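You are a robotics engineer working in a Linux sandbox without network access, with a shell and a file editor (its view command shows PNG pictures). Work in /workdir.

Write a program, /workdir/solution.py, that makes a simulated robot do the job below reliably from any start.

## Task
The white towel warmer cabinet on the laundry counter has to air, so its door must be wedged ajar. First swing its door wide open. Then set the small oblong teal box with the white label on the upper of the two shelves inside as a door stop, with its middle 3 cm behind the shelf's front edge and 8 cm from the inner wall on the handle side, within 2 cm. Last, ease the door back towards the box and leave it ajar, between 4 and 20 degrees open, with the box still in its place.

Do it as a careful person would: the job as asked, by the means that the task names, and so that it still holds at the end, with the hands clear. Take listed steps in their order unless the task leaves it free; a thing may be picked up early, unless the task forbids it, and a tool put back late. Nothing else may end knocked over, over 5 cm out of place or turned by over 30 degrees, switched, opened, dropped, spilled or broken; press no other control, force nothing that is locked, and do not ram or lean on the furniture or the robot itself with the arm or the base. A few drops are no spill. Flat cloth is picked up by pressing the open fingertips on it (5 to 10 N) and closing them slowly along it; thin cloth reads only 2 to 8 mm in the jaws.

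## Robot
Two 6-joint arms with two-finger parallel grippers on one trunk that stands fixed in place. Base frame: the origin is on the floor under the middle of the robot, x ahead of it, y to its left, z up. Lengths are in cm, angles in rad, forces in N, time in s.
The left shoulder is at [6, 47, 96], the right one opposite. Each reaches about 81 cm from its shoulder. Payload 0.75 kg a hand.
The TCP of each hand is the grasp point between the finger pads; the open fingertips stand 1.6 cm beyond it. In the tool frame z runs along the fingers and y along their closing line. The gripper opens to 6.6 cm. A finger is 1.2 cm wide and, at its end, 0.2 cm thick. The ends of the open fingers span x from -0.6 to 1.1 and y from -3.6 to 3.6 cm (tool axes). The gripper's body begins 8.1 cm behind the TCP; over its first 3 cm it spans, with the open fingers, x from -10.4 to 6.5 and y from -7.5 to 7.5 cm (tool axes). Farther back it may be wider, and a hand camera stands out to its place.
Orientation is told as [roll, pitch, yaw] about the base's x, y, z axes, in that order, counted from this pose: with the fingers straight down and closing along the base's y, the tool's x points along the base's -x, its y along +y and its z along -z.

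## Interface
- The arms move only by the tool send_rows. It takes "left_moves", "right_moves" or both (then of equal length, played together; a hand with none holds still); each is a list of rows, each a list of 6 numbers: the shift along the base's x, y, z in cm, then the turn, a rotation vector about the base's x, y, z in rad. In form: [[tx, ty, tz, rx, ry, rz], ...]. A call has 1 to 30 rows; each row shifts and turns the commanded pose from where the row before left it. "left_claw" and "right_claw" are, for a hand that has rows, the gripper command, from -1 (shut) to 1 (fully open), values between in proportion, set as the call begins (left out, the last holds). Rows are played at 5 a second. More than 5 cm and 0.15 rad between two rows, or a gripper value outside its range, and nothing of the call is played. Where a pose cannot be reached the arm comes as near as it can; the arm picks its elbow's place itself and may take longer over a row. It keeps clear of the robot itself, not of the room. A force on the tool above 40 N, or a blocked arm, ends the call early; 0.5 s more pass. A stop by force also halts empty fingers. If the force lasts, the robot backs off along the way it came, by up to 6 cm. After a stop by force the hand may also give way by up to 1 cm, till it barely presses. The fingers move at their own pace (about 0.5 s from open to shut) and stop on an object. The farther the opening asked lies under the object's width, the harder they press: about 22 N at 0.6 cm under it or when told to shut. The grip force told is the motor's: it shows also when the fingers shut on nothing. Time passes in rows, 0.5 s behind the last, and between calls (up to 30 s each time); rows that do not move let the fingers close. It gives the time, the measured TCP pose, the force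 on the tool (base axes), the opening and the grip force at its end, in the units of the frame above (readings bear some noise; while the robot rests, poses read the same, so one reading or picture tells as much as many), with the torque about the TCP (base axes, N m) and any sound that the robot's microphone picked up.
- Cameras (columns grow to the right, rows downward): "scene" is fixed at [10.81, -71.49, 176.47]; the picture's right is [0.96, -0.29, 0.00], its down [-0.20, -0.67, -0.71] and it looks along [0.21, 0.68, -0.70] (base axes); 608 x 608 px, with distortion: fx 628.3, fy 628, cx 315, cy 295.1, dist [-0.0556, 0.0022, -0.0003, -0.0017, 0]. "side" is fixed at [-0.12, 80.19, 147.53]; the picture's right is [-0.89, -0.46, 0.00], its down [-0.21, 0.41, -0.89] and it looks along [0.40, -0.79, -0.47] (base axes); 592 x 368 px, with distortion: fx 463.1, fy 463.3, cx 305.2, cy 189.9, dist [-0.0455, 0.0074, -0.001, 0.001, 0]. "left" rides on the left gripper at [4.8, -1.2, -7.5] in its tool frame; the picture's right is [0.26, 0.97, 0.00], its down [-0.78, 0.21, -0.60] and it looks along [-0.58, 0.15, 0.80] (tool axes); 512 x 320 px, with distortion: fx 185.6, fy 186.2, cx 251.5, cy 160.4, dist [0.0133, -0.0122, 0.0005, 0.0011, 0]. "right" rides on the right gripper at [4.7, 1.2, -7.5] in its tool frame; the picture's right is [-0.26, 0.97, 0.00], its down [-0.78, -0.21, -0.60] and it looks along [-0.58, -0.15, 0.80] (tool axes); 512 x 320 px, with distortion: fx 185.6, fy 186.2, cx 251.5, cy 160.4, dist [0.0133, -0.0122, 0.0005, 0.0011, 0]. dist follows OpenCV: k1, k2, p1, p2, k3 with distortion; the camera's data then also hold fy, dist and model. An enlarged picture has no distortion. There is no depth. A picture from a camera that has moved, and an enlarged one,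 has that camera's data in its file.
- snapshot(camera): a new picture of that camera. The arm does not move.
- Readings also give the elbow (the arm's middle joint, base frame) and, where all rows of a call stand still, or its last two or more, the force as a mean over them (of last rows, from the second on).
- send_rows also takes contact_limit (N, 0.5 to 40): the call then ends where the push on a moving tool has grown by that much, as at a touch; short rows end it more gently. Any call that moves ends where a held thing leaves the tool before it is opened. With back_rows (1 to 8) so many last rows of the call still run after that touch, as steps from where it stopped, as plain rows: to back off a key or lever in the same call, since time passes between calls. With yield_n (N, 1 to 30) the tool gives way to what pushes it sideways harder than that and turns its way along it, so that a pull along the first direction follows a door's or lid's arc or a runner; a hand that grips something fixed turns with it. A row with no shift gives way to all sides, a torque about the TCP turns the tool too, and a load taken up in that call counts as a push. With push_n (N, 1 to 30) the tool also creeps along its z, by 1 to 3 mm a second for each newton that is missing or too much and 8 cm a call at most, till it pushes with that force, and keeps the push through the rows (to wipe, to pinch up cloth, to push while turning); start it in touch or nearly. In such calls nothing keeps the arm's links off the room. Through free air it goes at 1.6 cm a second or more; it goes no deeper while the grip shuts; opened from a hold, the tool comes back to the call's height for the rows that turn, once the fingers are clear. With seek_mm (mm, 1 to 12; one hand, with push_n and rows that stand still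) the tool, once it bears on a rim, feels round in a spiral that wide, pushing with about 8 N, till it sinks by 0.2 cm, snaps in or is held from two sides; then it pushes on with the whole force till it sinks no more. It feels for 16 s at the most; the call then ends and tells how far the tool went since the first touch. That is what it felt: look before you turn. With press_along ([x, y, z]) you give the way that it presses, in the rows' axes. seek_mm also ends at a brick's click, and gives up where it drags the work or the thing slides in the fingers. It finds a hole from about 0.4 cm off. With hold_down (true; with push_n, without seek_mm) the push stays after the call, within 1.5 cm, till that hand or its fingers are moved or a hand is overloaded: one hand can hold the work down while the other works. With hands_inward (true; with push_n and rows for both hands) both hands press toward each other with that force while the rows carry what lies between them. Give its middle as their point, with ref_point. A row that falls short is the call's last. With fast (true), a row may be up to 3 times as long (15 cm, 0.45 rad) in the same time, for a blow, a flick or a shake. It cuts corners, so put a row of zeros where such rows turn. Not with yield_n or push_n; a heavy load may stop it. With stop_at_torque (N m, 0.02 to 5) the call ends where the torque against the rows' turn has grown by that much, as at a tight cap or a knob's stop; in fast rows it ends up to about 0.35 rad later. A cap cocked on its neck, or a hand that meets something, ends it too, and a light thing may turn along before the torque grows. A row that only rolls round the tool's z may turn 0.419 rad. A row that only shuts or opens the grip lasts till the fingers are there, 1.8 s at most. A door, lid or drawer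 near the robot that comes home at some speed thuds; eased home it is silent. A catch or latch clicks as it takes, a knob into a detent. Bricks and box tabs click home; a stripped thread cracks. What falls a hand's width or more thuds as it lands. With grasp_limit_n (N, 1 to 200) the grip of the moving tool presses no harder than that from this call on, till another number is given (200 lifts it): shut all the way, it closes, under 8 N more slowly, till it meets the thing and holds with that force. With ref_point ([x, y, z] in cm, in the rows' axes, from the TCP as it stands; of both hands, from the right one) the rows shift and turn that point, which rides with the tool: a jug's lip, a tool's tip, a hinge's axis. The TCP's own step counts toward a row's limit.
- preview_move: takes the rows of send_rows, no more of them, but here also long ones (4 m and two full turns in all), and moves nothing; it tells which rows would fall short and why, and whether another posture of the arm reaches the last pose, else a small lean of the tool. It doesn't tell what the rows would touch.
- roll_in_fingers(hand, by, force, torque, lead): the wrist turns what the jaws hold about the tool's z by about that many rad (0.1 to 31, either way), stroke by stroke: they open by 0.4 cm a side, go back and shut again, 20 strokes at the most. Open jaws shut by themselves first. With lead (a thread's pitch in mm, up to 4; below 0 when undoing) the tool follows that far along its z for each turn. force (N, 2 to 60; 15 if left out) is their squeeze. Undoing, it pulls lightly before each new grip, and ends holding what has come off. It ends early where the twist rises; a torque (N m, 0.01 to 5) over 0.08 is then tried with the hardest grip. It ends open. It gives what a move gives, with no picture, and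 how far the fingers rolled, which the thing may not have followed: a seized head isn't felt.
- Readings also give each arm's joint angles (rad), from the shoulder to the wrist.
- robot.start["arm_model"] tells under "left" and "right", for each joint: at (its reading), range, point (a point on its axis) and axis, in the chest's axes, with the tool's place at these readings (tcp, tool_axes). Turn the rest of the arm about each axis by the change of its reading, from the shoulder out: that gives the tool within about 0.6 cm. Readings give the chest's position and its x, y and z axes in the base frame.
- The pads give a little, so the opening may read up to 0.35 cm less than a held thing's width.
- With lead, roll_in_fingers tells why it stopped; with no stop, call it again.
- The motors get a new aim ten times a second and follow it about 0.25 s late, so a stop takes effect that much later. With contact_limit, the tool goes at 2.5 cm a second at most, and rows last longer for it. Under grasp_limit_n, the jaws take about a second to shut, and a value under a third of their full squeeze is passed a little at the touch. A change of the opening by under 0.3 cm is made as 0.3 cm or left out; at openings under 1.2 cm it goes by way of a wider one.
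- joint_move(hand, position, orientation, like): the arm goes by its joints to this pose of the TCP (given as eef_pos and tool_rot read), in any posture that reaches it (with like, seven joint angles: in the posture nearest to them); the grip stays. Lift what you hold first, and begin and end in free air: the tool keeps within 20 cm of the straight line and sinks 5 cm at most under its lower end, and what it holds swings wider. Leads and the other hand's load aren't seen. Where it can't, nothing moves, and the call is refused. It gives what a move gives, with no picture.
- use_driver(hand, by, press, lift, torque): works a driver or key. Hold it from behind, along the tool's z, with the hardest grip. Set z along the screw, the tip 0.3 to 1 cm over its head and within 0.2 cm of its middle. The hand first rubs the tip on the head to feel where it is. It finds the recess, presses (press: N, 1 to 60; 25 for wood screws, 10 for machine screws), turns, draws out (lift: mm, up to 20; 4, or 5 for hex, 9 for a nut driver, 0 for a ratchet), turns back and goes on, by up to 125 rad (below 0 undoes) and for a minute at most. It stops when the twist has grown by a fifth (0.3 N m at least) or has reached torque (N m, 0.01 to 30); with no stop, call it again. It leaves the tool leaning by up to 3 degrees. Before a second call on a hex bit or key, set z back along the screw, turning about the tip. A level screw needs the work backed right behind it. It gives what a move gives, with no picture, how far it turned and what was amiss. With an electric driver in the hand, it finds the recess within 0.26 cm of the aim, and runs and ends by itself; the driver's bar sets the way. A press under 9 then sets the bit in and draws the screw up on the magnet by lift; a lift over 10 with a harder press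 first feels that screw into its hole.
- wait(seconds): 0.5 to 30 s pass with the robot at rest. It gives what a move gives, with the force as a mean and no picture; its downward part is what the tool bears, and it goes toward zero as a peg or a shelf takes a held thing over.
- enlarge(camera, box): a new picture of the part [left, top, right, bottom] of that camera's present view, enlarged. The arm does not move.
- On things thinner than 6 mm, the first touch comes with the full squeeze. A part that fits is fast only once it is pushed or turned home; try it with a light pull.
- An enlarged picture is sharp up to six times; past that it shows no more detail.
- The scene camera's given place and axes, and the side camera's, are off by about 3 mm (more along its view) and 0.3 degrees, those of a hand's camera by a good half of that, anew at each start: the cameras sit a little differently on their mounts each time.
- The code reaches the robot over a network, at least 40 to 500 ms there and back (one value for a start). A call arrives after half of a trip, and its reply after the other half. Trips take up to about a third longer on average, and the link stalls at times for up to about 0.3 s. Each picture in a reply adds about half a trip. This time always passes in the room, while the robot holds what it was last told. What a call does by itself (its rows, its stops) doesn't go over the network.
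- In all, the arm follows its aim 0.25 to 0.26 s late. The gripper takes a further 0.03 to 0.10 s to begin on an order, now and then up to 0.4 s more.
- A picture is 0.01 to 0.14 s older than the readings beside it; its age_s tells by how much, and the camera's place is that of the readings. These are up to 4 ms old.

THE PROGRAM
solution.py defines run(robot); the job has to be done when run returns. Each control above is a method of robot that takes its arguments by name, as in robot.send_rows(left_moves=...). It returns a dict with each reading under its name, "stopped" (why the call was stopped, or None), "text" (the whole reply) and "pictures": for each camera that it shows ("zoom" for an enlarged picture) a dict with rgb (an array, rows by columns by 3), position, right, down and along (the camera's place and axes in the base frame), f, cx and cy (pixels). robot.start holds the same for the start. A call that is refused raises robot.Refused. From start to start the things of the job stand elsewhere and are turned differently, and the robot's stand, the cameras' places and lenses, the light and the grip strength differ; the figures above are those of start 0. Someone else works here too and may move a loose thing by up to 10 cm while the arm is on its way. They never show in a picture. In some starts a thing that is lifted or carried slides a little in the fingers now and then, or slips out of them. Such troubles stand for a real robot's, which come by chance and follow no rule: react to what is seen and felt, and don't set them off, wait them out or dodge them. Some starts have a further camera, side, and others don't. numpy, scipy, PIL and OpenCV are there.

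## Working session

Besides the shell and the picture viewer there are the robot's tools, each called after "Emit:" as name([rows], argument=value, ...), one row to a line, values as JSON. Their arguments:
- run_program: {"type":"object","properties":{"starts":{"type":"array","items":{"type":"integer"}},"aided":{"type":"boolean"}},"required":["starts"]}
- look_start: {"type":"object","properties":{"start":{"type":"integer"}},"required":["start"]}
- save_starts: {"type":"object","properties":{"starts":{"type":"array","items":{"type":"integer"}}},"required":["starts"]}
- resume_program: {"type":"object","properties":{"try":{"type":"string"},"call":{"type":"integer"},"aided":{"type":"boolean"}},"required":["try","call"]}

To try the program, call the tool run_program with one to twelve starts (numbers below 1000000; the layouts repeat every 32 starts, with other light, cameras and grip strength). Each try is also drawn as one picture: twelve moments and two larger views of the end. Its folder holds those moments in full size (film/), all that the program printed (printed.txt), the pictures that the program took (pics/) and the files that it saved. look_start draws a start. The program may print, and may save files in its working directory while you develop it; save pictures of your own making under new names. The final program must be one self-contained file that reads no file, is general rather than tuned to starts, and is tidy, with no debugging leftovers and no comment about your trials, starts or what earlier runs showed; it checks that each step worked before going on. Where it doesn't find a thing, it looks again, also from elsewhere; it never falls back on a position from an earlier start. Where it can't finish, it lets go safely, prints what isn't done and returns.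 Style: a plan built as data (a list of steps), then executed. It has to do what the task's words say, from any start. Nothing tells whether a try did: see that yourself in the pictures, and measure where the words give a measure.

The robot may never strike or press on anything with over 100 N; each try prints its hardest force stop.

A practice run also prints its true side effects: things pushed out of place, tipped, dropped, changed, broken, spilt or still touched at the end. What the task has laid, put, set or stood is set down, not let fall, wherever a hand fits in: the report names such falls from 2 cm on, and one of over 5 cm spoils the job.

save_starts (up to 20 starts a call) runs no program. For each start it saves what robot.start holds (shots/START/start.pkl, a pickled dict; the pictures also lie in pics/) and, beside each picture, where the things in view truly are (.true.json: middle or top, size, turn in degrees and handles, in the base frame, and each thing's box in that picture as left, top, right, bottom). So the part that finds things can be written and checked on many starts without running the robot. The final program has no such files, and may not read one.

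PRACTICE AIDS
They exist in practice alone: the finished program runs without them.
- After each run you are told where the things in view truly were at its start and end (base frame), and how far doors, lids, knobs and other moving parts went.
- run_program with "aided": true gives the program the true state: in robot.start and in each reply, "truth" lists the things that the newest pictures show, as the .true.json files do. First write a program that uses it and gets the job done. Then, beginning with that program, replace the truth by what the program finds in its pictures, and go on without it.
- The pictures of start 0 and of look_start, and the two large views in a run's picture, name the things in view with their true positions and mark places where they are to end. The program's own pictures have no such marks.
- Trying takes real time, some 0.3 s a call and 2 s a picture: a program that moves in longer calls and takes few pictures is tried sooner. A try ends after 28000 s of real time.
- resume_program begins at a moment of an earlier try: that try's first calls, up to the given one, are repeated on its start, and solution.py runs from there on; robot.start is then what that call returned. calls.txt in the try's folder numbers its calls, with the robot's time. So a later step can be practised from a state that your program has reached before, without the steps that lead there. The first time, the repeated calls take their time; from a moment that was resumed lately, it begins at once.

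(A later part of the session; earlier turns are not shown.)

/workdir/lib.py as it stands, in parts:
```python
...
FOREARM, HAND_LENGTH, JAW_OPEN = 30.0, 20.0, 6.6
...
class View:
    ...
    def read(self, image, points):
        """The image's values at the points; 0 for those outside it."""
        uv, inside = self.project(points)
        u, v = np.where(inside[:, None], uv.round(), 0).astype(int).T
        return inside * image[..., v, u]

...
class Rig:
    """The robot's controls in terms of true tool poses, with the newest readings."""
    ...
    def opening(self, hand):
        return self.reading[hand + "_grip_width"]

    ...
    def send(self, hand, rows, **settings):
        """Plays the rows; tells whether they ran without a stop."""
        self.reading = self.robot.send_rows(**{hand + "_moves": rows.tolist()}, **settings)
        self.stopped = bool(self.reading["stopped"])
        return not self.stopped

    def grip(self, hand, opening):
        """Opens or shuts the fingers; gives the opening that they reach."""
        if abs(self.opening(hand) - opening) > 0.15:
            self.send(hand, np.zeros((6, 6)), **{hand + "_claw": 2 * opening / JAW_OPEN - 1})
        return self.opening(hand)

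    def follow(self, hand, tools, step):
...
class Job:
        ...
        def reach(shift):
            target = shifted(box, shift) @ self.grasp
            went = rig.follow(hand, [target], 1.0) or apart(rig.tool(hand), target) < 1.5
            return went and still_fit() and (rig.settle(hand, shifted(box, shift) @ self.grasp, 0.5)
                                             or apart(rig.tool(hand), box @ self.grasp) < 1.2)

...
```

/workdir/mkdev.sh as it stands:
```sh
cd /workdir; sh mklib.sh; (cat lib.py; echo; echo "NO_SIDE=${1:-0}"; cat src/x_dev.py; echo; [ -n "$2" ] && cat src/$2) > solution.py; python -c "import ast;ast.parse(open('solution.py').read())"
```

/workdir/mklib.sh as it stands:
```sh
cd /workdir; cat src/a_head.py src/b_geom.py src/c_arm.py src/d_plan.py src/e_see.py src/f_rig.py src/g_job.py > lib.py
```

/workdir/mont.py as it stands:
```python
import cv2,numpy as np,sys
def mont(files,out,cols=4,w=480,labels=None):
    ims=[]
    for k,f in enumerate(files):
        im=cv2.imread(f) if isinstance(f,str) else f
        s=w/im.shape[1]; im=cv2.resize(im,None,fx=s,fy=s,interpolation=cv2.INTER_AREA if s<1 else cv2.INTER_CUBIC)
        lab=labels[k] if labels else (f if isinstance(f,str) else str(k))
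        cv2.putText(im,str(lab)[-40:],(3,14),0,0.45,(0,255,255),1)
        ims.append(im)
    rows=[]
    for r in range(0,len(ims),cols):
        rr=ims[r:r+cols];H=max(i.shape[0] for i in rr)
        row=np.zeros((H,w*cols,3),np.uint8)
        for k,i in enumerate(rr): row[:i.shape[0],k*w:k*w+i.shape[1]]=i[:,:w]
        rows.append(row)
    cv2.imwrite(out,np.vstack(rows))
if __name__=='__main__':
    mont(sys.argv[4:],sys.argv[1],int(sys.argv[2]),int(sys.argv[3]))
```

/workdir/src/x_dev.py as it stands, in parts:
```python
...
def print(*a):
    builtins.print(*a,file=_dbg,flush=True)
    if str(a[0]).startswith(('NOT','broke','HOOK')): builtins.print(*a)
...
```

```bash
cd /workdir && cat runs/057_start7048/calls.txt | cut -c1-250 | sed -n 1,70p; ls runs/057_start7048 runs/057_start7048/pics | tr '\n' ' ' | cut -c1-2500
```

```text
1 0.1 s snapshot
2 0.3 s snapshot
3 0.4 s snapshot
4 0.6 s snapshot
5 21.6 s send_rows
6 21.7 s snapshot
7 24.0 s send_rows
8 24.1 s snapshot
9 26.4 s send_rows
10 26.4 s snapshot
11 28.6 s send_rows
12 30.1 s send_rows
13 30.9 s send_rows
14 31.9 s send_rows
15 32.6 s send_rows
16 33.8 s send_rows
17 36.0 s send_rows
18 38.8 s send_rows
19 42.4 s send_rows
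20 46.0 s send_rows
21 46.6 s send_rows
22 48.8 s send_rows
23 48.9 s snapshot
24 49.0 s snapshot
25 53.2 s send_rows
26 55.7 s send_rows
27 55.8 s snapshot
28 56.0 s snapshot
29 60.0 s send_rows
30 62.3 s send_rows
31 62.4 s snapshot
32 62.5 s snapshot
33 66.7 s send_rows
34 68.6 s send_rows
35 68.7 s snapshot
36 68.8 s snapshot
37 73.2 s send_rows
38 75.3 s send_rows
39 75.3 s snapshot
40 75.5 s snapshot
41 82.4 s send_rows
42 85.5 s send_rows
43 88.8 s send_rows
44 92.0 s send_rows
45 92.1 s snapshot
46 92.2 s snapshot
47 94.7 s send_rows
48 96.2 s send_rows
49 96.3 s snapshot
50 96.5 s snapshot
51 100.4 s send_rows
52 103.0 s send_rows
53 105.2 s send_rows
54 105.3 s snapshot
55 106.5 s snapshot
56 106.7 s snapshot
57 108.8 s snapshot
58 108.9 s snapshot
59 116.0 s send_rows
60 116.1 s snapshot
61 119.6 s send_rows
62 119.7 s snapshot
63 122.7 s send_rows
64 122.8 s snapshot
65 125.9 s send_rows
66 127.5 s send_rows
67 129.6 s send_rows
68 129.7 s snapshot
69 131.6 s send_rows
70 131.7 s snapshot
runs/057_start7048: calls.txt film film.png pics printed.txt solution.py  runs/057_start7048/pics: 000_left.json 000_left.png 000_right.json 000_right.png 000_scene.json 000_scene.png 000_side.json 000_side.png 001_scene.json 001_scene.png 002_side.json 002_side.png 003_left.json 003_left.png 004_right.json 004_right.png 007_left.json 007_left.png 009_left.json 009_left.png 011_left.json 011_left.png 028_scene.json 028_scene.png 029_side.json 029_side.png 033_scene.json 033_scene.png 034_side.json 034_side.png 038_scene.json 038_scene.png 039_side.json 039_side.png 043_scene.json 043_scene.png 044_side.json 044_side.png 048_scene.json 048_scene.png 049_side.json 049_side.png 056_scene.json 056_scene.png 057_side.json 057_side.png 060_scene.json 060_scene.png 061_side.json 061_side.png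 066_left.json 066_left.png 067_scene.json 067_scene.png 068_side.json 068_side.png 069_scene.json 069_scene.png 070_side.json 070_side.png 073_left.json 073_left.png 075_left.json 075_left.png 078_left.json 078_left.png 083_left.json 083_left.png 085_left.json 085_left.png 090_left.json 090_left.png 094_left.json 094_left.png 097_left.json 097_left.png 105_left.json 105_left.png 106_scene.json 106_scene.png 107_side.json 107_side.png 117_scene.json 117_scene.png 118_side.json 118_side.png 121_scene.json 121_scene.png 122_side.json 122_side.png 126_right.json 126_right.png 127_scene.json 127_scene.png 128_side.json 128_side.png 130_scene.json 130_scene.png 131_side.json 131_side.png 
```

View /workdir/runs/057_start7048/film.png

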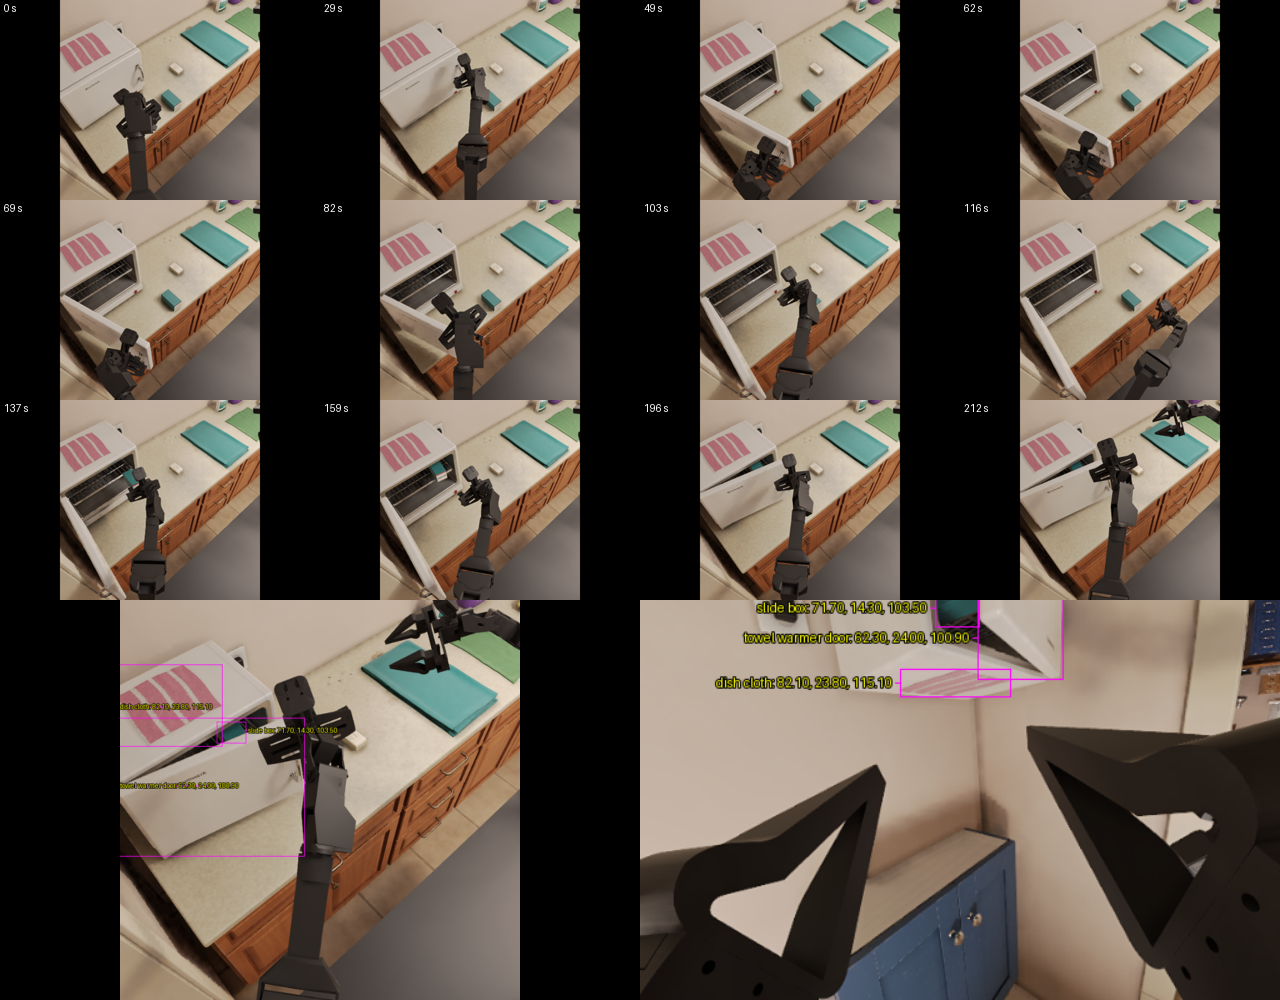

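```bash
cd /workdir && sh mkdev.sh 0 && echo ok
```

```text
ok
```

Emit:
run_program(starts=[7048], aided=true)

```text
start 7048: the program ran to its end; ended at 189 s after 97 calls; force stops 1, the hardest at 40 N; side effects: none; picture: runs/058_start7048/film.png
truly, at the start (base frame, cm): towel warmer door middle [66.3, 23.9, 100.9], turned to 0.0 degrees (shut 0.0, open 110.0); slide box middle [49.1, -2.7, 83.7], turned -90.0 degrees
truly, at the end (base frame, cm): towel warmer door middle [62.2, 24.0, 100.9], turned to 11.4 degrees (shut 0.0, open 110.0); slide box middle [71.8, 14.1, 103.5], turned -100.0 degrees; top towel warmer shelf top [80.8, 24.0, 100.8], turned -90.0 degrees; dish cloth middle [82.1, 23.8, 115.1], its own corners [[72.7, 33.7, 115.1], [72.1, 14.9, 115.1], [91.0, 14.3, 115.2], [91.5, 33.0, 115.2]], 100% lying open
truly, parts that move: towel warmer door turns from 0 (shut) to 110 (open) degrees: 0 at the start, 0 to 96.6 on the way, 11.4 at the end; towel warmer switch turns from -7 (shut) to 7 (open) degrees: -7 at the start, -7 to -7 on the way, -7 at the end; cleaning top drawer slides from 0 (shut) to 360 (open) mm: 0 at the start, 0 to 0 on the way, 0 at the end
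```

```bash
cd /workdir && cp solution_v5.py solution.py && d=$(ls -d runs/*_start7048 | tail -1) && sed -n 1,70p $d/debug.txt | cut -c1-330
```

```text
  cabinet [64.37 45.2 ] 0.16 merit 276 lead 276 [64.9, 44.8, 98.0]
done: find the cabinet
   #5 t20 l 11 [ 47.7   9.2 113.4] F [-9 15 -7] w 6.6 0.1 [ 0.9  0.3  1.1 -0.5  1.2  0.8] 
  look #6 [-0.27  0.74 -0.77] [-2.4  2.5  0.7] merit 114
   #7 t22 l 4 [ 52.4   7.5 110.2] F [-14  16  -8] w 6.6 0.0 [ 0.9  0.5  0.9 -0.6  1.1  0.8] 
  look #8 [-0.57  0.54  0.19] [-0.1 -1.1 -0.2] merit 67
   #9 t25 l 4 [ 56.1   6.9 106.6] F [-11  12  -3] w 6.6 0.1 [ 0.8  0.6  0.8 -0.6  1.1  0.7] 
  look #10 [-0.36  0.45  0.13] [-0.6 -0.7 -0.6] merit 51
   #11 t27 l 3 [ 58.2   6.4 104.2] F [-20  20  -8] w 6.6 0.1 [ 0.8  0.7  0.8 -0.5  1.   0.7] 
   #12 t28 l 4 [ 61.2   5.9 101.5] F [-22  21  -6] w 6.6 0.0 [ 0.8  0.9  0.5 -0.5  1.1  0.6] 
   #13 t29 l 1 [ 61.1   6.  100.7] F [ 13 -13   5] w 6.6 0.1 [ 0.8  0.9  0.6 -0.5  1.1  0.7] 
   #14 t30 l 1 [ 60.9   5.8 100.5] F [ 19 -16   3] w 6.6 0.0 [ 0.8  0.9  0.6 -0.5  1.1  0.7] 
   #15 t31 l 2 [ 60.8   5.7 101.1] F [ 2 -3 -5] w 6.6 0.1 [ 0.8  0.9  0.5 -0.5  1.1  0.7] 
   #16 t32 l 1 [ 60.8   5.8 101.4] F [ 26 -27   4] w 6.6 0.1 [ 0.8  0.9  0.6 -0.5  1.1  0.7] 
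   #17 t34 l 6 [ 60.8   5.6 101.5] F [ 19 -21   0] w 1.06 32.3 [ 0.8  0.9  0.6 -0.5  1.1  0.7] 
   #18 t37 l 11 [ 55.3   6.5 101.3] F [ 18 -22   0] w 1.06 32.1 [ 0.8  0.6  1.1 -0.5  0.8  0.7] 
   #19 t40 l 15 [ 39.7  14.8 100.9] F [ 15 -16  -8] w 1.07 31.8 [ 0.8 -0.   2.   0.1  0.5 -0.1] 
   #20 t44 l 15 [ 29.   30.  100.6] F [-4  2 -2] w 1.08 31.7 [ 0.2 -0.4  2.3  0.7  1.  -1.4] ['stopped in row 15 (left hand): the force on the tool passed its limit at 40 N (the readings are from after the stop); the commanded pose is now the measured one']
   #21 t46 l 6 [ 29.   30.  100.6] F [-3  0 -2] w 6.58 0.0 [ 0.2 -0.4  2.3  0.7  1.  -1.4] 
   #22 t49 l 8 [ 28.1  34.5 105.2] F [ 2 -2 -9] w 6.58 0.1 [ 0.  -0.5  2.2  0.7  1.3 -1.4] 
  door #24 61.0 lead 93 expected 61.8 true 61.5
done: pull the door open by its handle
  plan push 3.5 left [ 37.5 111.5   0. ] [ 25.  90. -90.] 96
   #25 t54 l 6 [ 28.2  34.7 105.3] F [ 3 -2 -4] w 0.0 23.1 [ 0.  -0.5  2.2  0.7  1.3 -1.4] 
   #26 t58 l 14 [ 28.1  30.1 119.7] F [ -8   4 -11] w 0.0 22.5 [ 0.4 -0.4  1.5  0.4  1.7  0.6] 
   #27 t62 l 14 [ 37.5  18.  112.4] F [1 0 4] w 0.0 23.1 [ 0.8  0.3  0.9 -0.1  1.9  2. ] 
   #28 t66 l 16 [ 30.8  30.  111.2] F [11 -9  7] w 0.0 23.3 [ 0.6 -0.2  1.6 -0.1  1.8  2. ] 
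   #29 t69 l 15 [ 27.5  42.2 111.5] F [ 9 -4  5] w 0.0 23.1 [ 0.3 -0.4  1.8 -0.1  1.8  2.1] 
  door #31 93.5 lead 88 expected 92.7 true 94.0
   #32 t72 l 4 [ 27.   44.  111.9] F [11 -3  8] w 0.0 23.0 [ 0.2 -0.5  1.8 -0.1  1.8  2.1] 
   #33 t74 l 5 [ 27.   39.8 113.3] F [-8  3 -7] w 0.0 23.3 [ 0.4 -0.4  1.7 -0.1  1.8  2.1] 
  door #35 96.0 lead 119 expected 96.0 true 96.6
done: swing the door wide open
   #36 t78 l 10 [ 38.2  26.5 111.9] F [-8  9 -7] w 0.0 22.9 [ 0.8 -0.1  1.5 -0.5  1.5  1.7] 
   #37 t81 l 10 [ 48.9  13.2 110. ] F [-11  11  -4] w 0.0 23.3 [ 0.9  0.3  1.4 -0.8  1.   1.1] 
   #38 t83 l 6 [ 49.1  13.1 110.1] F [-7  8 -3] w 6.59 0.1 [ 0.9  0.3  1.3 -0.8  1.   1.1] 
  look #39 [0.05 0.47 0.34] [0.2 0.8 0. ] merit 119
  door #41 96.0 lead 142 expected 96.0 true 96.6
done: look into the open cabinet
  door #43 96.0 lead 134 expected 96.0 true 96.6
  search box #43 (array([48.4 , -2.92, 83.67]), -1, 0) merit 89 ([49.1, -2.7, 83.7], -90.0, 0)
  label top+000 -> top-001 [0.82 0.   0.62 0.   0.62 0.   0.62 0.  ]
done: find the box
  plan pick 2.6 top-001 left [-3.6  0.  -0.2] dip 30 rests 20 top+000
   #44 t93 l 13 [32.2 -4.1 91.7] F [-3 18  2] w 6.59 0.1 [ 1.4  0.7  1.3 -1.2  1.2  1.9] 
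  look #45 [0.12 0.13 0.54] [0.1 0.4 0.4] merit 102
  box #45 [49.4  -2.3  83.27] yaw -0.1 pitch -0.6 merit 75 traced 0.98 ([49.1, -2.7, 83.7], -90.0, 0)
  label top-000 -> top-000 [2.   0.   1.   0.   1.03 0.   1.01 0.  ]
   #46 t96 l 7 [38.1 -3.9 87.8] F [-6 16  5] w 6.59 0.1 [ 1.3  0.8  1.3 -1.3  1.1  1.9] 
  look #47 [-0.18  0.11  0.6 ] [-0.1  1.   0.1] merit 95
  box #47 [49.34 -2.3  83.48] yaw -1.1 pitch -0.3 merit 60 traced 0.98 ([49.1, -2.7, 83.7], -90.0, 0)
  label top-001 -> top-001 [2.   0.   1.   0.   1.04 0.   1.01 0.  ]
   #48 t99 l 3 [40.6 -4.2 86.4] F [-6 17  5] w 6.59 0.2 [ 1.2  0.9  1.2 -1.3  1.   1.9] 
  look #49 [-0.19  0.03  0.39] [0.  1.1 0.2] merit 83
  box #49 [49.35 -2.29 83.59] yaw -0.9 pitch -0.3 merit 41 traced 1.00 ([49.1, -2.7, 83.7], -90.0, 0)
  label top-001 -> top-001 [2.   0.   1.02 0.   1.06 0.   1.01 0.  ]
   #50 t102 l 5 [43.2 -4.1 85.2] F [-8 17  6] w 6.59 0.1 [ 1.2  0.9  1.2 -1.3  1.   1.9] 
   #51 t104 l 5 [45.4 -4.3 83.7] F [-10  18   5] w 6.59 0.0 [ 1.2  1.   1.1 -1.3  1.   1.9] 
   #52 t106 l 6 [45.5 -4.3 83.7] F [-8 18  7] w 5.54 31.4 [ 1.2  1.   1.1 -1.3  1.   1.9] 
  held #53 [-3.15  0.   -0.4 ] dip 29.6 -> [48.95 -2.48 83.67] yaw -1.2 pitch -0.3 merit 27 ([49.2, -2.9, 83.8], -89.0, 0)
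   #54 t108 l 5 [45.4 -4.1 84.7] F [  3  -6 -10] w 5.54 32.1 [ 1.2  1.   1.1 -1.3  1.   1.8] 
  held #55 [-3.12  0.   -0.38] dip 30.9 -> [48.84 -2.27 84.59] yaw -1.5 pitch 0.3 merit 54 ([49.1, -2.7, 84.7], -90.0, 2)
done: pick up the box
   #56 t113 l 15 [ 55.6  12.4 106.2] F [ 2 -2 -8] w 5.53 31.9 [ 0.8  0.4  1.4 -1.   0.6  1.1] 
   #57 t114 l 2 [ 55.2  13.  106.3] F [ 14 -15   0] w 5.53 31.8 [ 0.8  0.3  1.5 -1.   0.6  1.2] 
   #58 t114 l 1 [ 55.1  13.3 105.9] F [ 12 -14   0] w 5.53 31.9 [ 0.8  0.3  1.5 -1.1  0.6  1.2] 
  held #59 [-3.36 -0.   -0.47] dip 30.4 -> [ 58.23  14.48 105.72] yaw -10.0 pitch 5.8 merit 50 ([58.7, 14.2, 105.6], -100.0, 8)
   #60 t117 l 3 [ 55.   13.2 105.7] F [ 14 -13  -2] w 5.53 31.0 [ 0.8  0.3  1.6 -1.3  0.6  1.5] 
   #61 t120 l 14 [ 67.5  13.2 106.8] F [-19  14  -5] w 5.53 31.8 [ 0.6  0.6  1.  -0.9  0.5  0.9] 
  held #62 [-3.37 -0.   -0.56] dip 23.0 -> [ 70.83  14.47 107.32] yaw -10.5 pitch 0.6 merit 47 ([71.2, 14.2, 106.9], -100.0, 3)
```

```bash
cd /workdir && cat > solution.py <<'E'
def run(robot):
    print("\n".join(l for l in robot.start["text"].split("\n") if not l.startswith(("right","chest"))))
E
P=runs/057_start7048/pics; python mont.py v/m1.png 3 600 $P/028_scene.png $P/033_scene.png $P/048_scene.png $P/029_side.png $P/034_side.png $P/049_side.png
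```

```text
(no output)
```

Emit:
resume_program(try="057_start7048", call=20)

```text
start 7048: the program ran to its end; ended at 46 s after 0 calls; force stops 0; side effects: warmer door is still touched; picture: runs/059_start7048/film.png
truly, at the start (base frame, cm): towel warmer door middle [66.3, 23.9, 100.9], turned to 0.0 degrees (shut 0.0, open 110.0); slide box middle [49.1, -2.7, 83.7], turned -90.0 degrees
truly, at the end (base frame, cm): towel warmer door middle [47.2, 33.7, 100.9], turned to 61.8 degrees (shut 0.0, open 110.0); slide box middle [49.1, -2.7, 83.7], turned -90.0 degrees
truly, parts that move: towel warmer door turns from 0 (shut) to 110 (open) degrees: 0 at the start, 0 to 61.8 on the way, 61.8 at the end; towel warmer switch turns from -7 (shut) to 7 (open) degrees: -7 at the start, -7 to -7 on the way, -7 at the end; cleaning top drawer slides from 0 (shut) to 360 (open) mm: 0 at the start, 0 to 0 on the way, 0 at the end
time_s: 46.0
left_eef_pos: [28.91, 30.32, 100.33]
left_tool_rot: [-0.056, -0.673, -1.251]
left_wrist_force: [20.1, -8.6, -27.4]
left_wrist_torque: [0.82, -0.88, 0.13]
left_grip_width: 1.15
left_gripper_force: 31.6
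left_joint angles: [0.222, -0.457, 0.0, 2.354, 0.71, 1.037, -1.358]
left_elbow: [-1.69, 48.72, 125.57]
left joints allow a turn about the tool's z of: [1.571, -4.363]
```

Emit:
resume_program(try="057_start7048", call=21)

```text
start 7048: the program ran to its end; ended at 47 s after 0 calls; force stops 1, the hardest at 40 N; side effects: warmer door is still touched; picture: runs/060_start7048/film.png
truly, at the start (base frame, cm): towel warmer door middle [66.3, 23.9, 100.9], turned to 0.0 degrees (shut 0.0, open 110.0); slide box middle [49.1, -2.7, 83.7], turned -90.0 degrees
truly, at the end (base frame, cm): towel warmer door middle [47.1, 33.7, 100.9], turned to 61.8 degrees (shut 0.0, open 110.0); slide box middle [49.1, -2.7, 83.7], turned -90.0 degrees
truly, parts that move: towel warmer door turns from 0 (shut) to 110 (open) degrees: 0 at the start, 0 to 61.8 on the way, 61.8 at the end
time_s: 46.6
left_eef_pos: [28.87, 30.36, 100.38]
left_tool_rot: [-0.059, -0.673, -1.248]
left_wrist_force: [-3.4, 3.4, -1.3]
left_mean force: [20.17, -9.83, -33.18]
left_wrist_torque: [-0.14, 0.04, 0.03]
left_grip_width: 2.15
left_gripper_force: 0.2
left_joint angles: [0.22, -0.457, 0.0, 2.354, 0.712, 1.042, -1.358]
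left_elbow: [-1.7, 48.72, 125.49]
left joints allow a turn about the tool's z of: [1.571, -4.363]
stops so far: 1, the hardest at 40 N
stopped in row 1 (left hand): the force on the tool passed its limit at 40 N (the readings are from after the stop); the commanded pose is now the measured one
```

Emit:
resume_program(try="057_start7048", call=22)

```text
start 7048: the program ran to its end; ended at 49 s after 0 calls; force stops 1, the hardest at 40 N; side effects: warmer door is still touched; picture: runs/061_start7048/film.png
truly, at the start (base frame, cm): towel warmer door middle [66.3, 23.9, 100.9], turned to 0.0 degrees (shut 0.0, open 110.0); slide box middle [49.1, -2.7, 83.7], turned -90.0 degrees
truly, at the end (base frame, cm): towel warmer door middle [45.7, 36.4, 100.9], turned to 70.3 degrees (shut 0.0, open 110.0); slide box middle [49.1, -2.7, 83.7], turned -90.0 degrees
truly, parts that move: towel warmer door turns from 0 (shut) to 110 (open) degrees: 0 at the start, 0 to 70.3 on the way, 70.3 at the end
time_s: 48.8
left_eef_pos: [27.54, 35.08, 104.31]
left_tool_rot: [-0.119, -0.644, -1.217]
left_wrist_force: [-3.8, -3.7, -16.0]
left_wrist_torque: [0.1, -0.3, 0.19]
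left_grip_width: 1.25
left_gripper_force: 2.7
left_joint angles: [-0.002, -0.531, 0.0, 2.258, 0.661, 1.351, -1.388]
left_elbow: [-3.99, 47.02, 124.87]
left joints allow a turn about the tool's z of: [1.571, -4.363]
stops so far: 1, the hardest at 40 N
```

Emit:
resume_program(try="057_start7048", call=26)

```text
start 7048: the program ran to its end; ended at 56 s after 0 calls; force stops 2, the hardest at 40 N; side effects: warmer door is still touched; picture: runs/062_start7048/film.png
truly, at the start (base frame, cm): towel warmer door middle [66.3, 23.9, 100.9], turned to 0.0 degrees (shut 0.0, open 110.0); slide box middle [49.1, -2.7, 83.7], turned -90.0 degrees
truly, at the end (base frame, cm): towel warmer door middle [45.7, 36.3, 100.9], turned to 70.1 degrees (shut 0.0, open 110.0); slide box middle [49.1, -2.7, 83.7], turned -90.0 degrees
truly, parts that move: towel warmer door turns from 0 (shut) to 110 (open) degrees: 0 at the start, 0 to 70.4 on the way, 70.1 at the end
time_s: 55.7
left_eef_pos: [27.6, 34.9, 104.67]
left_tool_rot: [-0.119, -0.609, -1.197]
left_wrist_force: [2.6, -2.4, 3.4]
left_wrist_torque: [0.31, -0.27, 0.29]
left_grip_width: 1.16
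left_gripper_force: 31.6
left_joint angles: [0.035, -0.532, 0.0, 2.234, 0.621, 1.346, -1.314]
left_elbow: [-4.09, 47.42, 124.87]
left joints allow a turn about the tool's z of: [1.745, -4.363]
stops so far: 2, the hardest at 40 N
stopped in row 3 (left hand): the force on the tool passed its limit at 40 N (the readings are from after the stop); the commanded pose is now the measured one
```

Emit:
resume_program(try="057_start7048", call=30)

```text
start 7048: the program ran to its end; ended at 62 s after 0 calls; force stops 2, the hardest at 40 N; side effects: warmer door is still touched; picture: runs/063_start7048/film.png
truly, at the start (base frame, cm): towel warmer door middle [66.3, 23.9, 100.9], turned to 0.0 degrees (shut 0.0, open 110.0); slide box middle [49.1, -2.7, 83.7], turned -90.0 degrees
truly, at the end (base frame, cm): towel warmer door middle [45.7, 36.4, 100.9], turned to 70.3 degrees (shut 0.0, open 110.0); slide box middle [49.1, -2.7, 83.7], turned -90.0 degrees
truly, parts that move: towel warmer door turns from 0 (shut) to 110 (open) degrees: 0 at the start, 0 to 70.3 on the way, 70.3 at the end
time_s: 62.3
left_eef_pos: [27.73, 35.05, 105.24]
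left_tool_rot: [-0.136, -0.544, -1.147]
left_wrist_force: [8.4, 0.6, 10.2]
left_wrist_torque: [0.25, 0.23, -0.3]
left_grip_width: 1.21
left_gripper_force: 31.5
left_joint angles: [0.075, -0.524, 0.0, 2.187, 0.553, 1.367, -1.194]
left_elbow: [-3.79, 47.72, 124.97]
left joints allow a turn about the tool's z of: [1.745, -4.189]
stops so far: 3, the hardest at 40 N
stopped in row 4 (left hand): the force on the tool passed its limit at 40 N (the readings are from after the stop); the commanded pose is now the measured one
```

```bash
cd /workdir && cp solution_v5.py solution.py
```

```text
(no output)
```

View /workdir/v/m1.png

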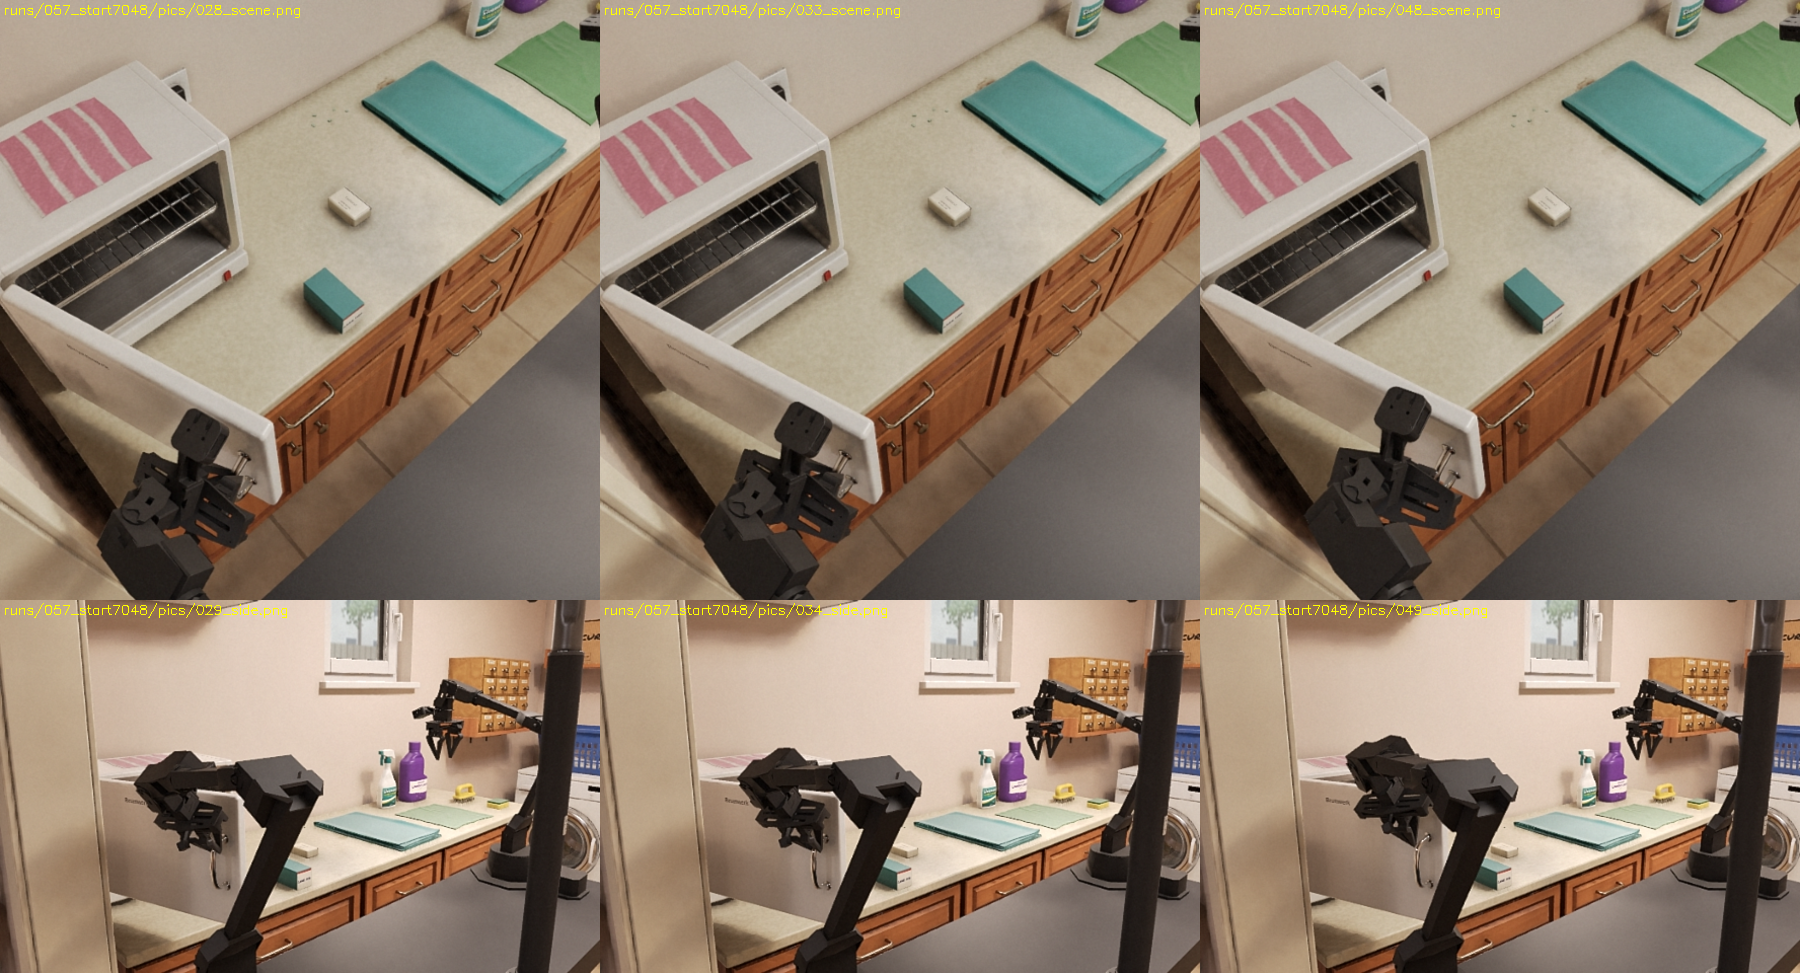

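```bash
cd /workdir && cat > k2.py <<'E'
import glob,re,numpy as np
rows=[]
for f in sorted(glob.glob('runs/0[3-5]*/debug.txt')):
    L=open(f).read().split('\n')
    try: e=next(i for i,l in enumerate(L) if 'pull the door open' in l)
    except StopIteration: continue
    held=[]
    for l in L[:e]:
        m=re.match(r'\s+#(\d+) t\d+ (\w) (\d+) \[(.*?)\] F \[(.*?)\] w ([\d.]+) ([\d.]+) \[(.*?)\](.*)',l)
        if m and 0.5<float(m[6])<1.8: held.append((m[2],np.array(m[4].split(),float),np.array(m[5].split(),float),np.array(m[8].split(),float),'stopped' in m[9]))
    if len(held)>1:
        rows.append((np.linalg.norm(held[-1][2]),f.split('/')[1],held[0][0],held[0][1],held[0][3][2],held[-1][1],held[-1][2],max(np.linalg.norm(h[2]) for h in held[1:]),any(h[4] for h in held)))
print(len(rows))
for r in sorted(rows,key=lambda r:-r[7]-40*r[8])[:25]: print(r[1],r[2],r[3],'elbow',r[4],r[5],'F',r[6],'max %.0f'%r[7],r[8])
a=np.array([r[7] for r in rows]);print(np.percentile(a,[10,50,75,90,97]))
z=np.array([r[6][2] for r in rows]);print(np.percentile(z,[1,3,10,50,90,97]))
E
python k2.py; grep -l yield_n runs/*/solution.py | tr '\n' ' '
```

```text
73
058_start7048 l [ 60.8   5.6 101.5] elbow 0.6 [ 29.   30.  100.6] F [-4.  2. -2.] max 28 True
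030_start2021 l [ 56.6   6.5 101.4] elbow 0.8 [ 25.   28.7 101.1] F [  8. -12.  -1.] max 25 False
031_start4005 l [ 56.4   6.4 101.4] elbow 0.8 [ 24.7  29.2 101.1] F [12. -9. -2.] max 25 False
041_start6301 l [ 57.    6.5 101.5] elbow 0.7 [ 25.   28.3 100.9] F [12. -9.  0.] max 25 False
031_start2021 l [ 56.6   6.4 101.5] elbow 0.8 [ 24.9  28.8 101.2] F [  9. -11.  -2.] max 24 False
041_start6053 l [ 56.6   6.5 101.1] elbow 0.8 [ 24.7  29.2 100.8] F [ 14. -10.  -2.] max 24 False
042_start6087 l [ 56.5   7.  100.9] elbow 0.8 [ 25.   28.9 101.6] F [15. -7. -5.] max 24 False
045_start4007 l [ 56.6   7.  101. ] elbow 0.8 [ 25.   28.9 101.6] F [16. -8. -4.] max 24 False
042_start6245 l [ 56.5   6.5 101.3] elbow 0.8 [ 24.8  29.  101. ] F [ 16. -10.  -3.] max 24 False
045_start4005 l [ 56.6   6.5 101.2] elbow 0.8 [ 24.8  29.1 100.9] F [ 12. -11.  -2.] max 24 False
054_start4005 l [ 56.5   6.5 101.3] elbow 0.8 [ 24.7  29.2 101. ] F [ 11. -10.  -1.] max 24 False
056_start4005 l [ 56.6   6.5 101.4] elbow 0.8 [ 24.8  29.  101.1] F [ 12. -10.  -1.] max 24 False
041_start6055 l [ 56.7   7.  100.7] elbow 0.8 [ 25.   28.7 101.3] F [15. -8. -5.] max 23 False
042_start6023 l [ 56.6   7.  101. ] elbow 0.8 [ 25.   28.8 101.7] F [19. -9. -6.] max 23 False
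041_start5031 l [ 56.4   7.  101. ] elbow 0.8 [ 24.8  29.2 101.7] F [12. -9. -6.] max 23 False
042_start6181 l [ 56.7   6.5 101.2] elbow 0.8 [ 24.9  28.7 101. ] F [ 14. -10.  -2.] max 23 False
056_start4006 r [ 56.3 -18.7 100.8] elbow 1.6 [ 28.1  -1.8 101.3] F [ -2. -23.  -4.] max 23 False
041_start6215 l [ 56.4   7.  101. ] elbow 0.8 [ 24.9  29.1 101.7] F [13. -9. -6.] max 23 False
042_start6311 l [ 56.7   7.  101.2] elbow 0.8 [ 25.   28.8 101.9] F [15. -9. -6.] max 23 False
044_start4005 l [ 56.6   6.5 101.3] elbow 0.8 [ 24.8  29.  101. ] F [ 12. -10.  -1.] max 23 False
055_start4007 l [ 56.7   7.  101.2] elbow 0.8 [ 25.   28.8 101.8] F [17. -8. -4.] max 23 False
041_start6013 l [ 56.6   6.6 101.6] elbow 0.7 [ 24.8  28.8 101.1] F [13. -9. -2.] max 22 False
045_start4006 r [ 56.2 -18.7 100.8] elbow 1.6 [ 28.   -1.8 101.2] F [ -1. -22.  -4.] max 22 False
041_start6038 l [ 56.9   7.1 101.4] elbow 0.8 [ 24.8  29.2 101.3] F [ 11. -11. -10.] max 22 False
041_start6070 l [ 56.4   7.1 101.2] elbow 0.8 [ 24.6  29.5 101. ] F [ 17.  -8. -12.] max 22 False
[15.79238297 20.51828453 23.21637353 23.77391144 24.51530134]
[-10.56  -8.68  -6.    -2.     0.     1.  ]
```

```bash
cd /workdir && python - <<'E'
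p='src/f_rig.py';s=open(p).read()
old='''        """Opens or shuts the fingers; gives the opening that they reach."""
        if abs(self.opening(hand) - opening) > 0.15:
            self.send(hand, np.zeros((6, 6)), **{hand + "_claw": 2 * opening / JAW_OPEN - 1})
        return self.opening(hand)
'''
new='''        """Opens or shuts the fingers, anew if a stop by force halts them; gives the opening that they reach."""
        claw = {hand + "_claw": 2 * opening / JAW_OPEN - 1}
        for _ in range(4):
            if abs(self.opening(hand) - opening) <= 0.15 or self.send(hand, np.zeros((6, 6)), **claw):
                break
        return self.opening(hand)
'''
assert old in s;s=s.replace(old,new);open(p,'w').write(s)
E
sh mklib.sh
(cat lib.py; cat <<'E'

def run(robot):
    rig=Rig.__new__(Rig);rig.robot,rig.reading=robot,robot.start
    print('opening',rig.grip('left',JAW_OPEN),rig.reading['left_wrist_force'],rig.reading['time_s'],rig.reading['stopped'])
E
) > solution.py
```

```text
(no output)
```

Emit:
resume_program(try="057_start7048", call=20)

```text
start 7048: the program ran to its end; ended at 49 s after 2 calls; force stops 1, the hardest at 40 N; side effects: none; picture: runs/064_start7048/film.png
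truly, at the start (base frame, cm): towel warmer door middle [66.3, 23.9, 100.9], turned to 0.0 degrees (shut 0.0, open 110.0); slide box middle [49.1, -2.7, 83.7], turned -90.0 degrees
truly, at the end (base frame, cm): towel warmer door middle [47.1, 33.7, 100.9], turned to 61.8 degrees (shut 0.0, open 110.0); slide box middle [49.1, -2.7, 83.7], turned -90.0 degrees
truly, parts that move: towel warmer door turns from 0 (shut) to 110 (open) degrees: 0 at the start, 0 to 61.8 on the way, 61.8 at the end
opening 6.6 [-3.1, 0.8, -0.6] 48.8 None
```

```bash
cd /workdir && cp solution_v5.py solution.py; grep -n "grip(" lib.py
```

```text
1073:    def grip(self, hand, opening):
1224:        rig.grip(hand, JAW_OPEN)
1234:                and 0.4 < rig.grip(hand, 0.0) < 1.8)
1257:        rig.grip(hand, JAW_OPEN)
1275:        rig.grip(hand, 0.0)
1308:        self.rig.grip(hand, JAW_OPEN)
1400:        rig.grip(hand, JAW_OPEN)
1404:        if self.come_round_box(hand, grasp) and abs(rig.grip(hand, 0.0) - BOX_SIZE[1]) < 0.6:
1406:        rig.grip(hand, JAW_OPEN)
1461:        self.rig.grip(hand, JAW_OPEN)
```

```bash
cd /workdir && cp lib.py solution.py && cp lib.py solution_v6.py && python -c "import solution" && P=runs/057_start7051/pics && ls $P/*.png | sed 's/.*\///' | tr '\n' ' ' && python mont.py v/m1.png 4 400 $(ls $P/*_right.png | sed -n 6,21p) $(ls $P/*_scene.png | sed -n 7,10p)
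```

```text
000_left.png 000_right.png 000_scene.png 000_side.png 001_scene.png 002_side.png 003_left.png 004_right.png 007_right.png 009_right.png 012_right.png 024_scene.png 025_side.png 036_scene.png 037_side.png 041_scene.png 042_side.png 048_right.png 049_scene.png 050_side.png 051_scene.png 052_side.png 055_right.png 057_right.png 060_right.png 065_right.png 067_right.png 071_right.png 072_right.png 079_scene.png 080_side.png 082_right.png 085_right.png 087_right.png 092_right.png 094_right.png 098_right.png 100_right.png 103_right.png 109_right.png 110_scene.png 111_side.png 123_scene.png 124_side.png 126_scene.png 127_side.png 135_scene.png 136_side.png 139_scene.png 140_side.png 144_right.png 145_scene.png 146_side.png 148_scene.png 149_side.png 
```

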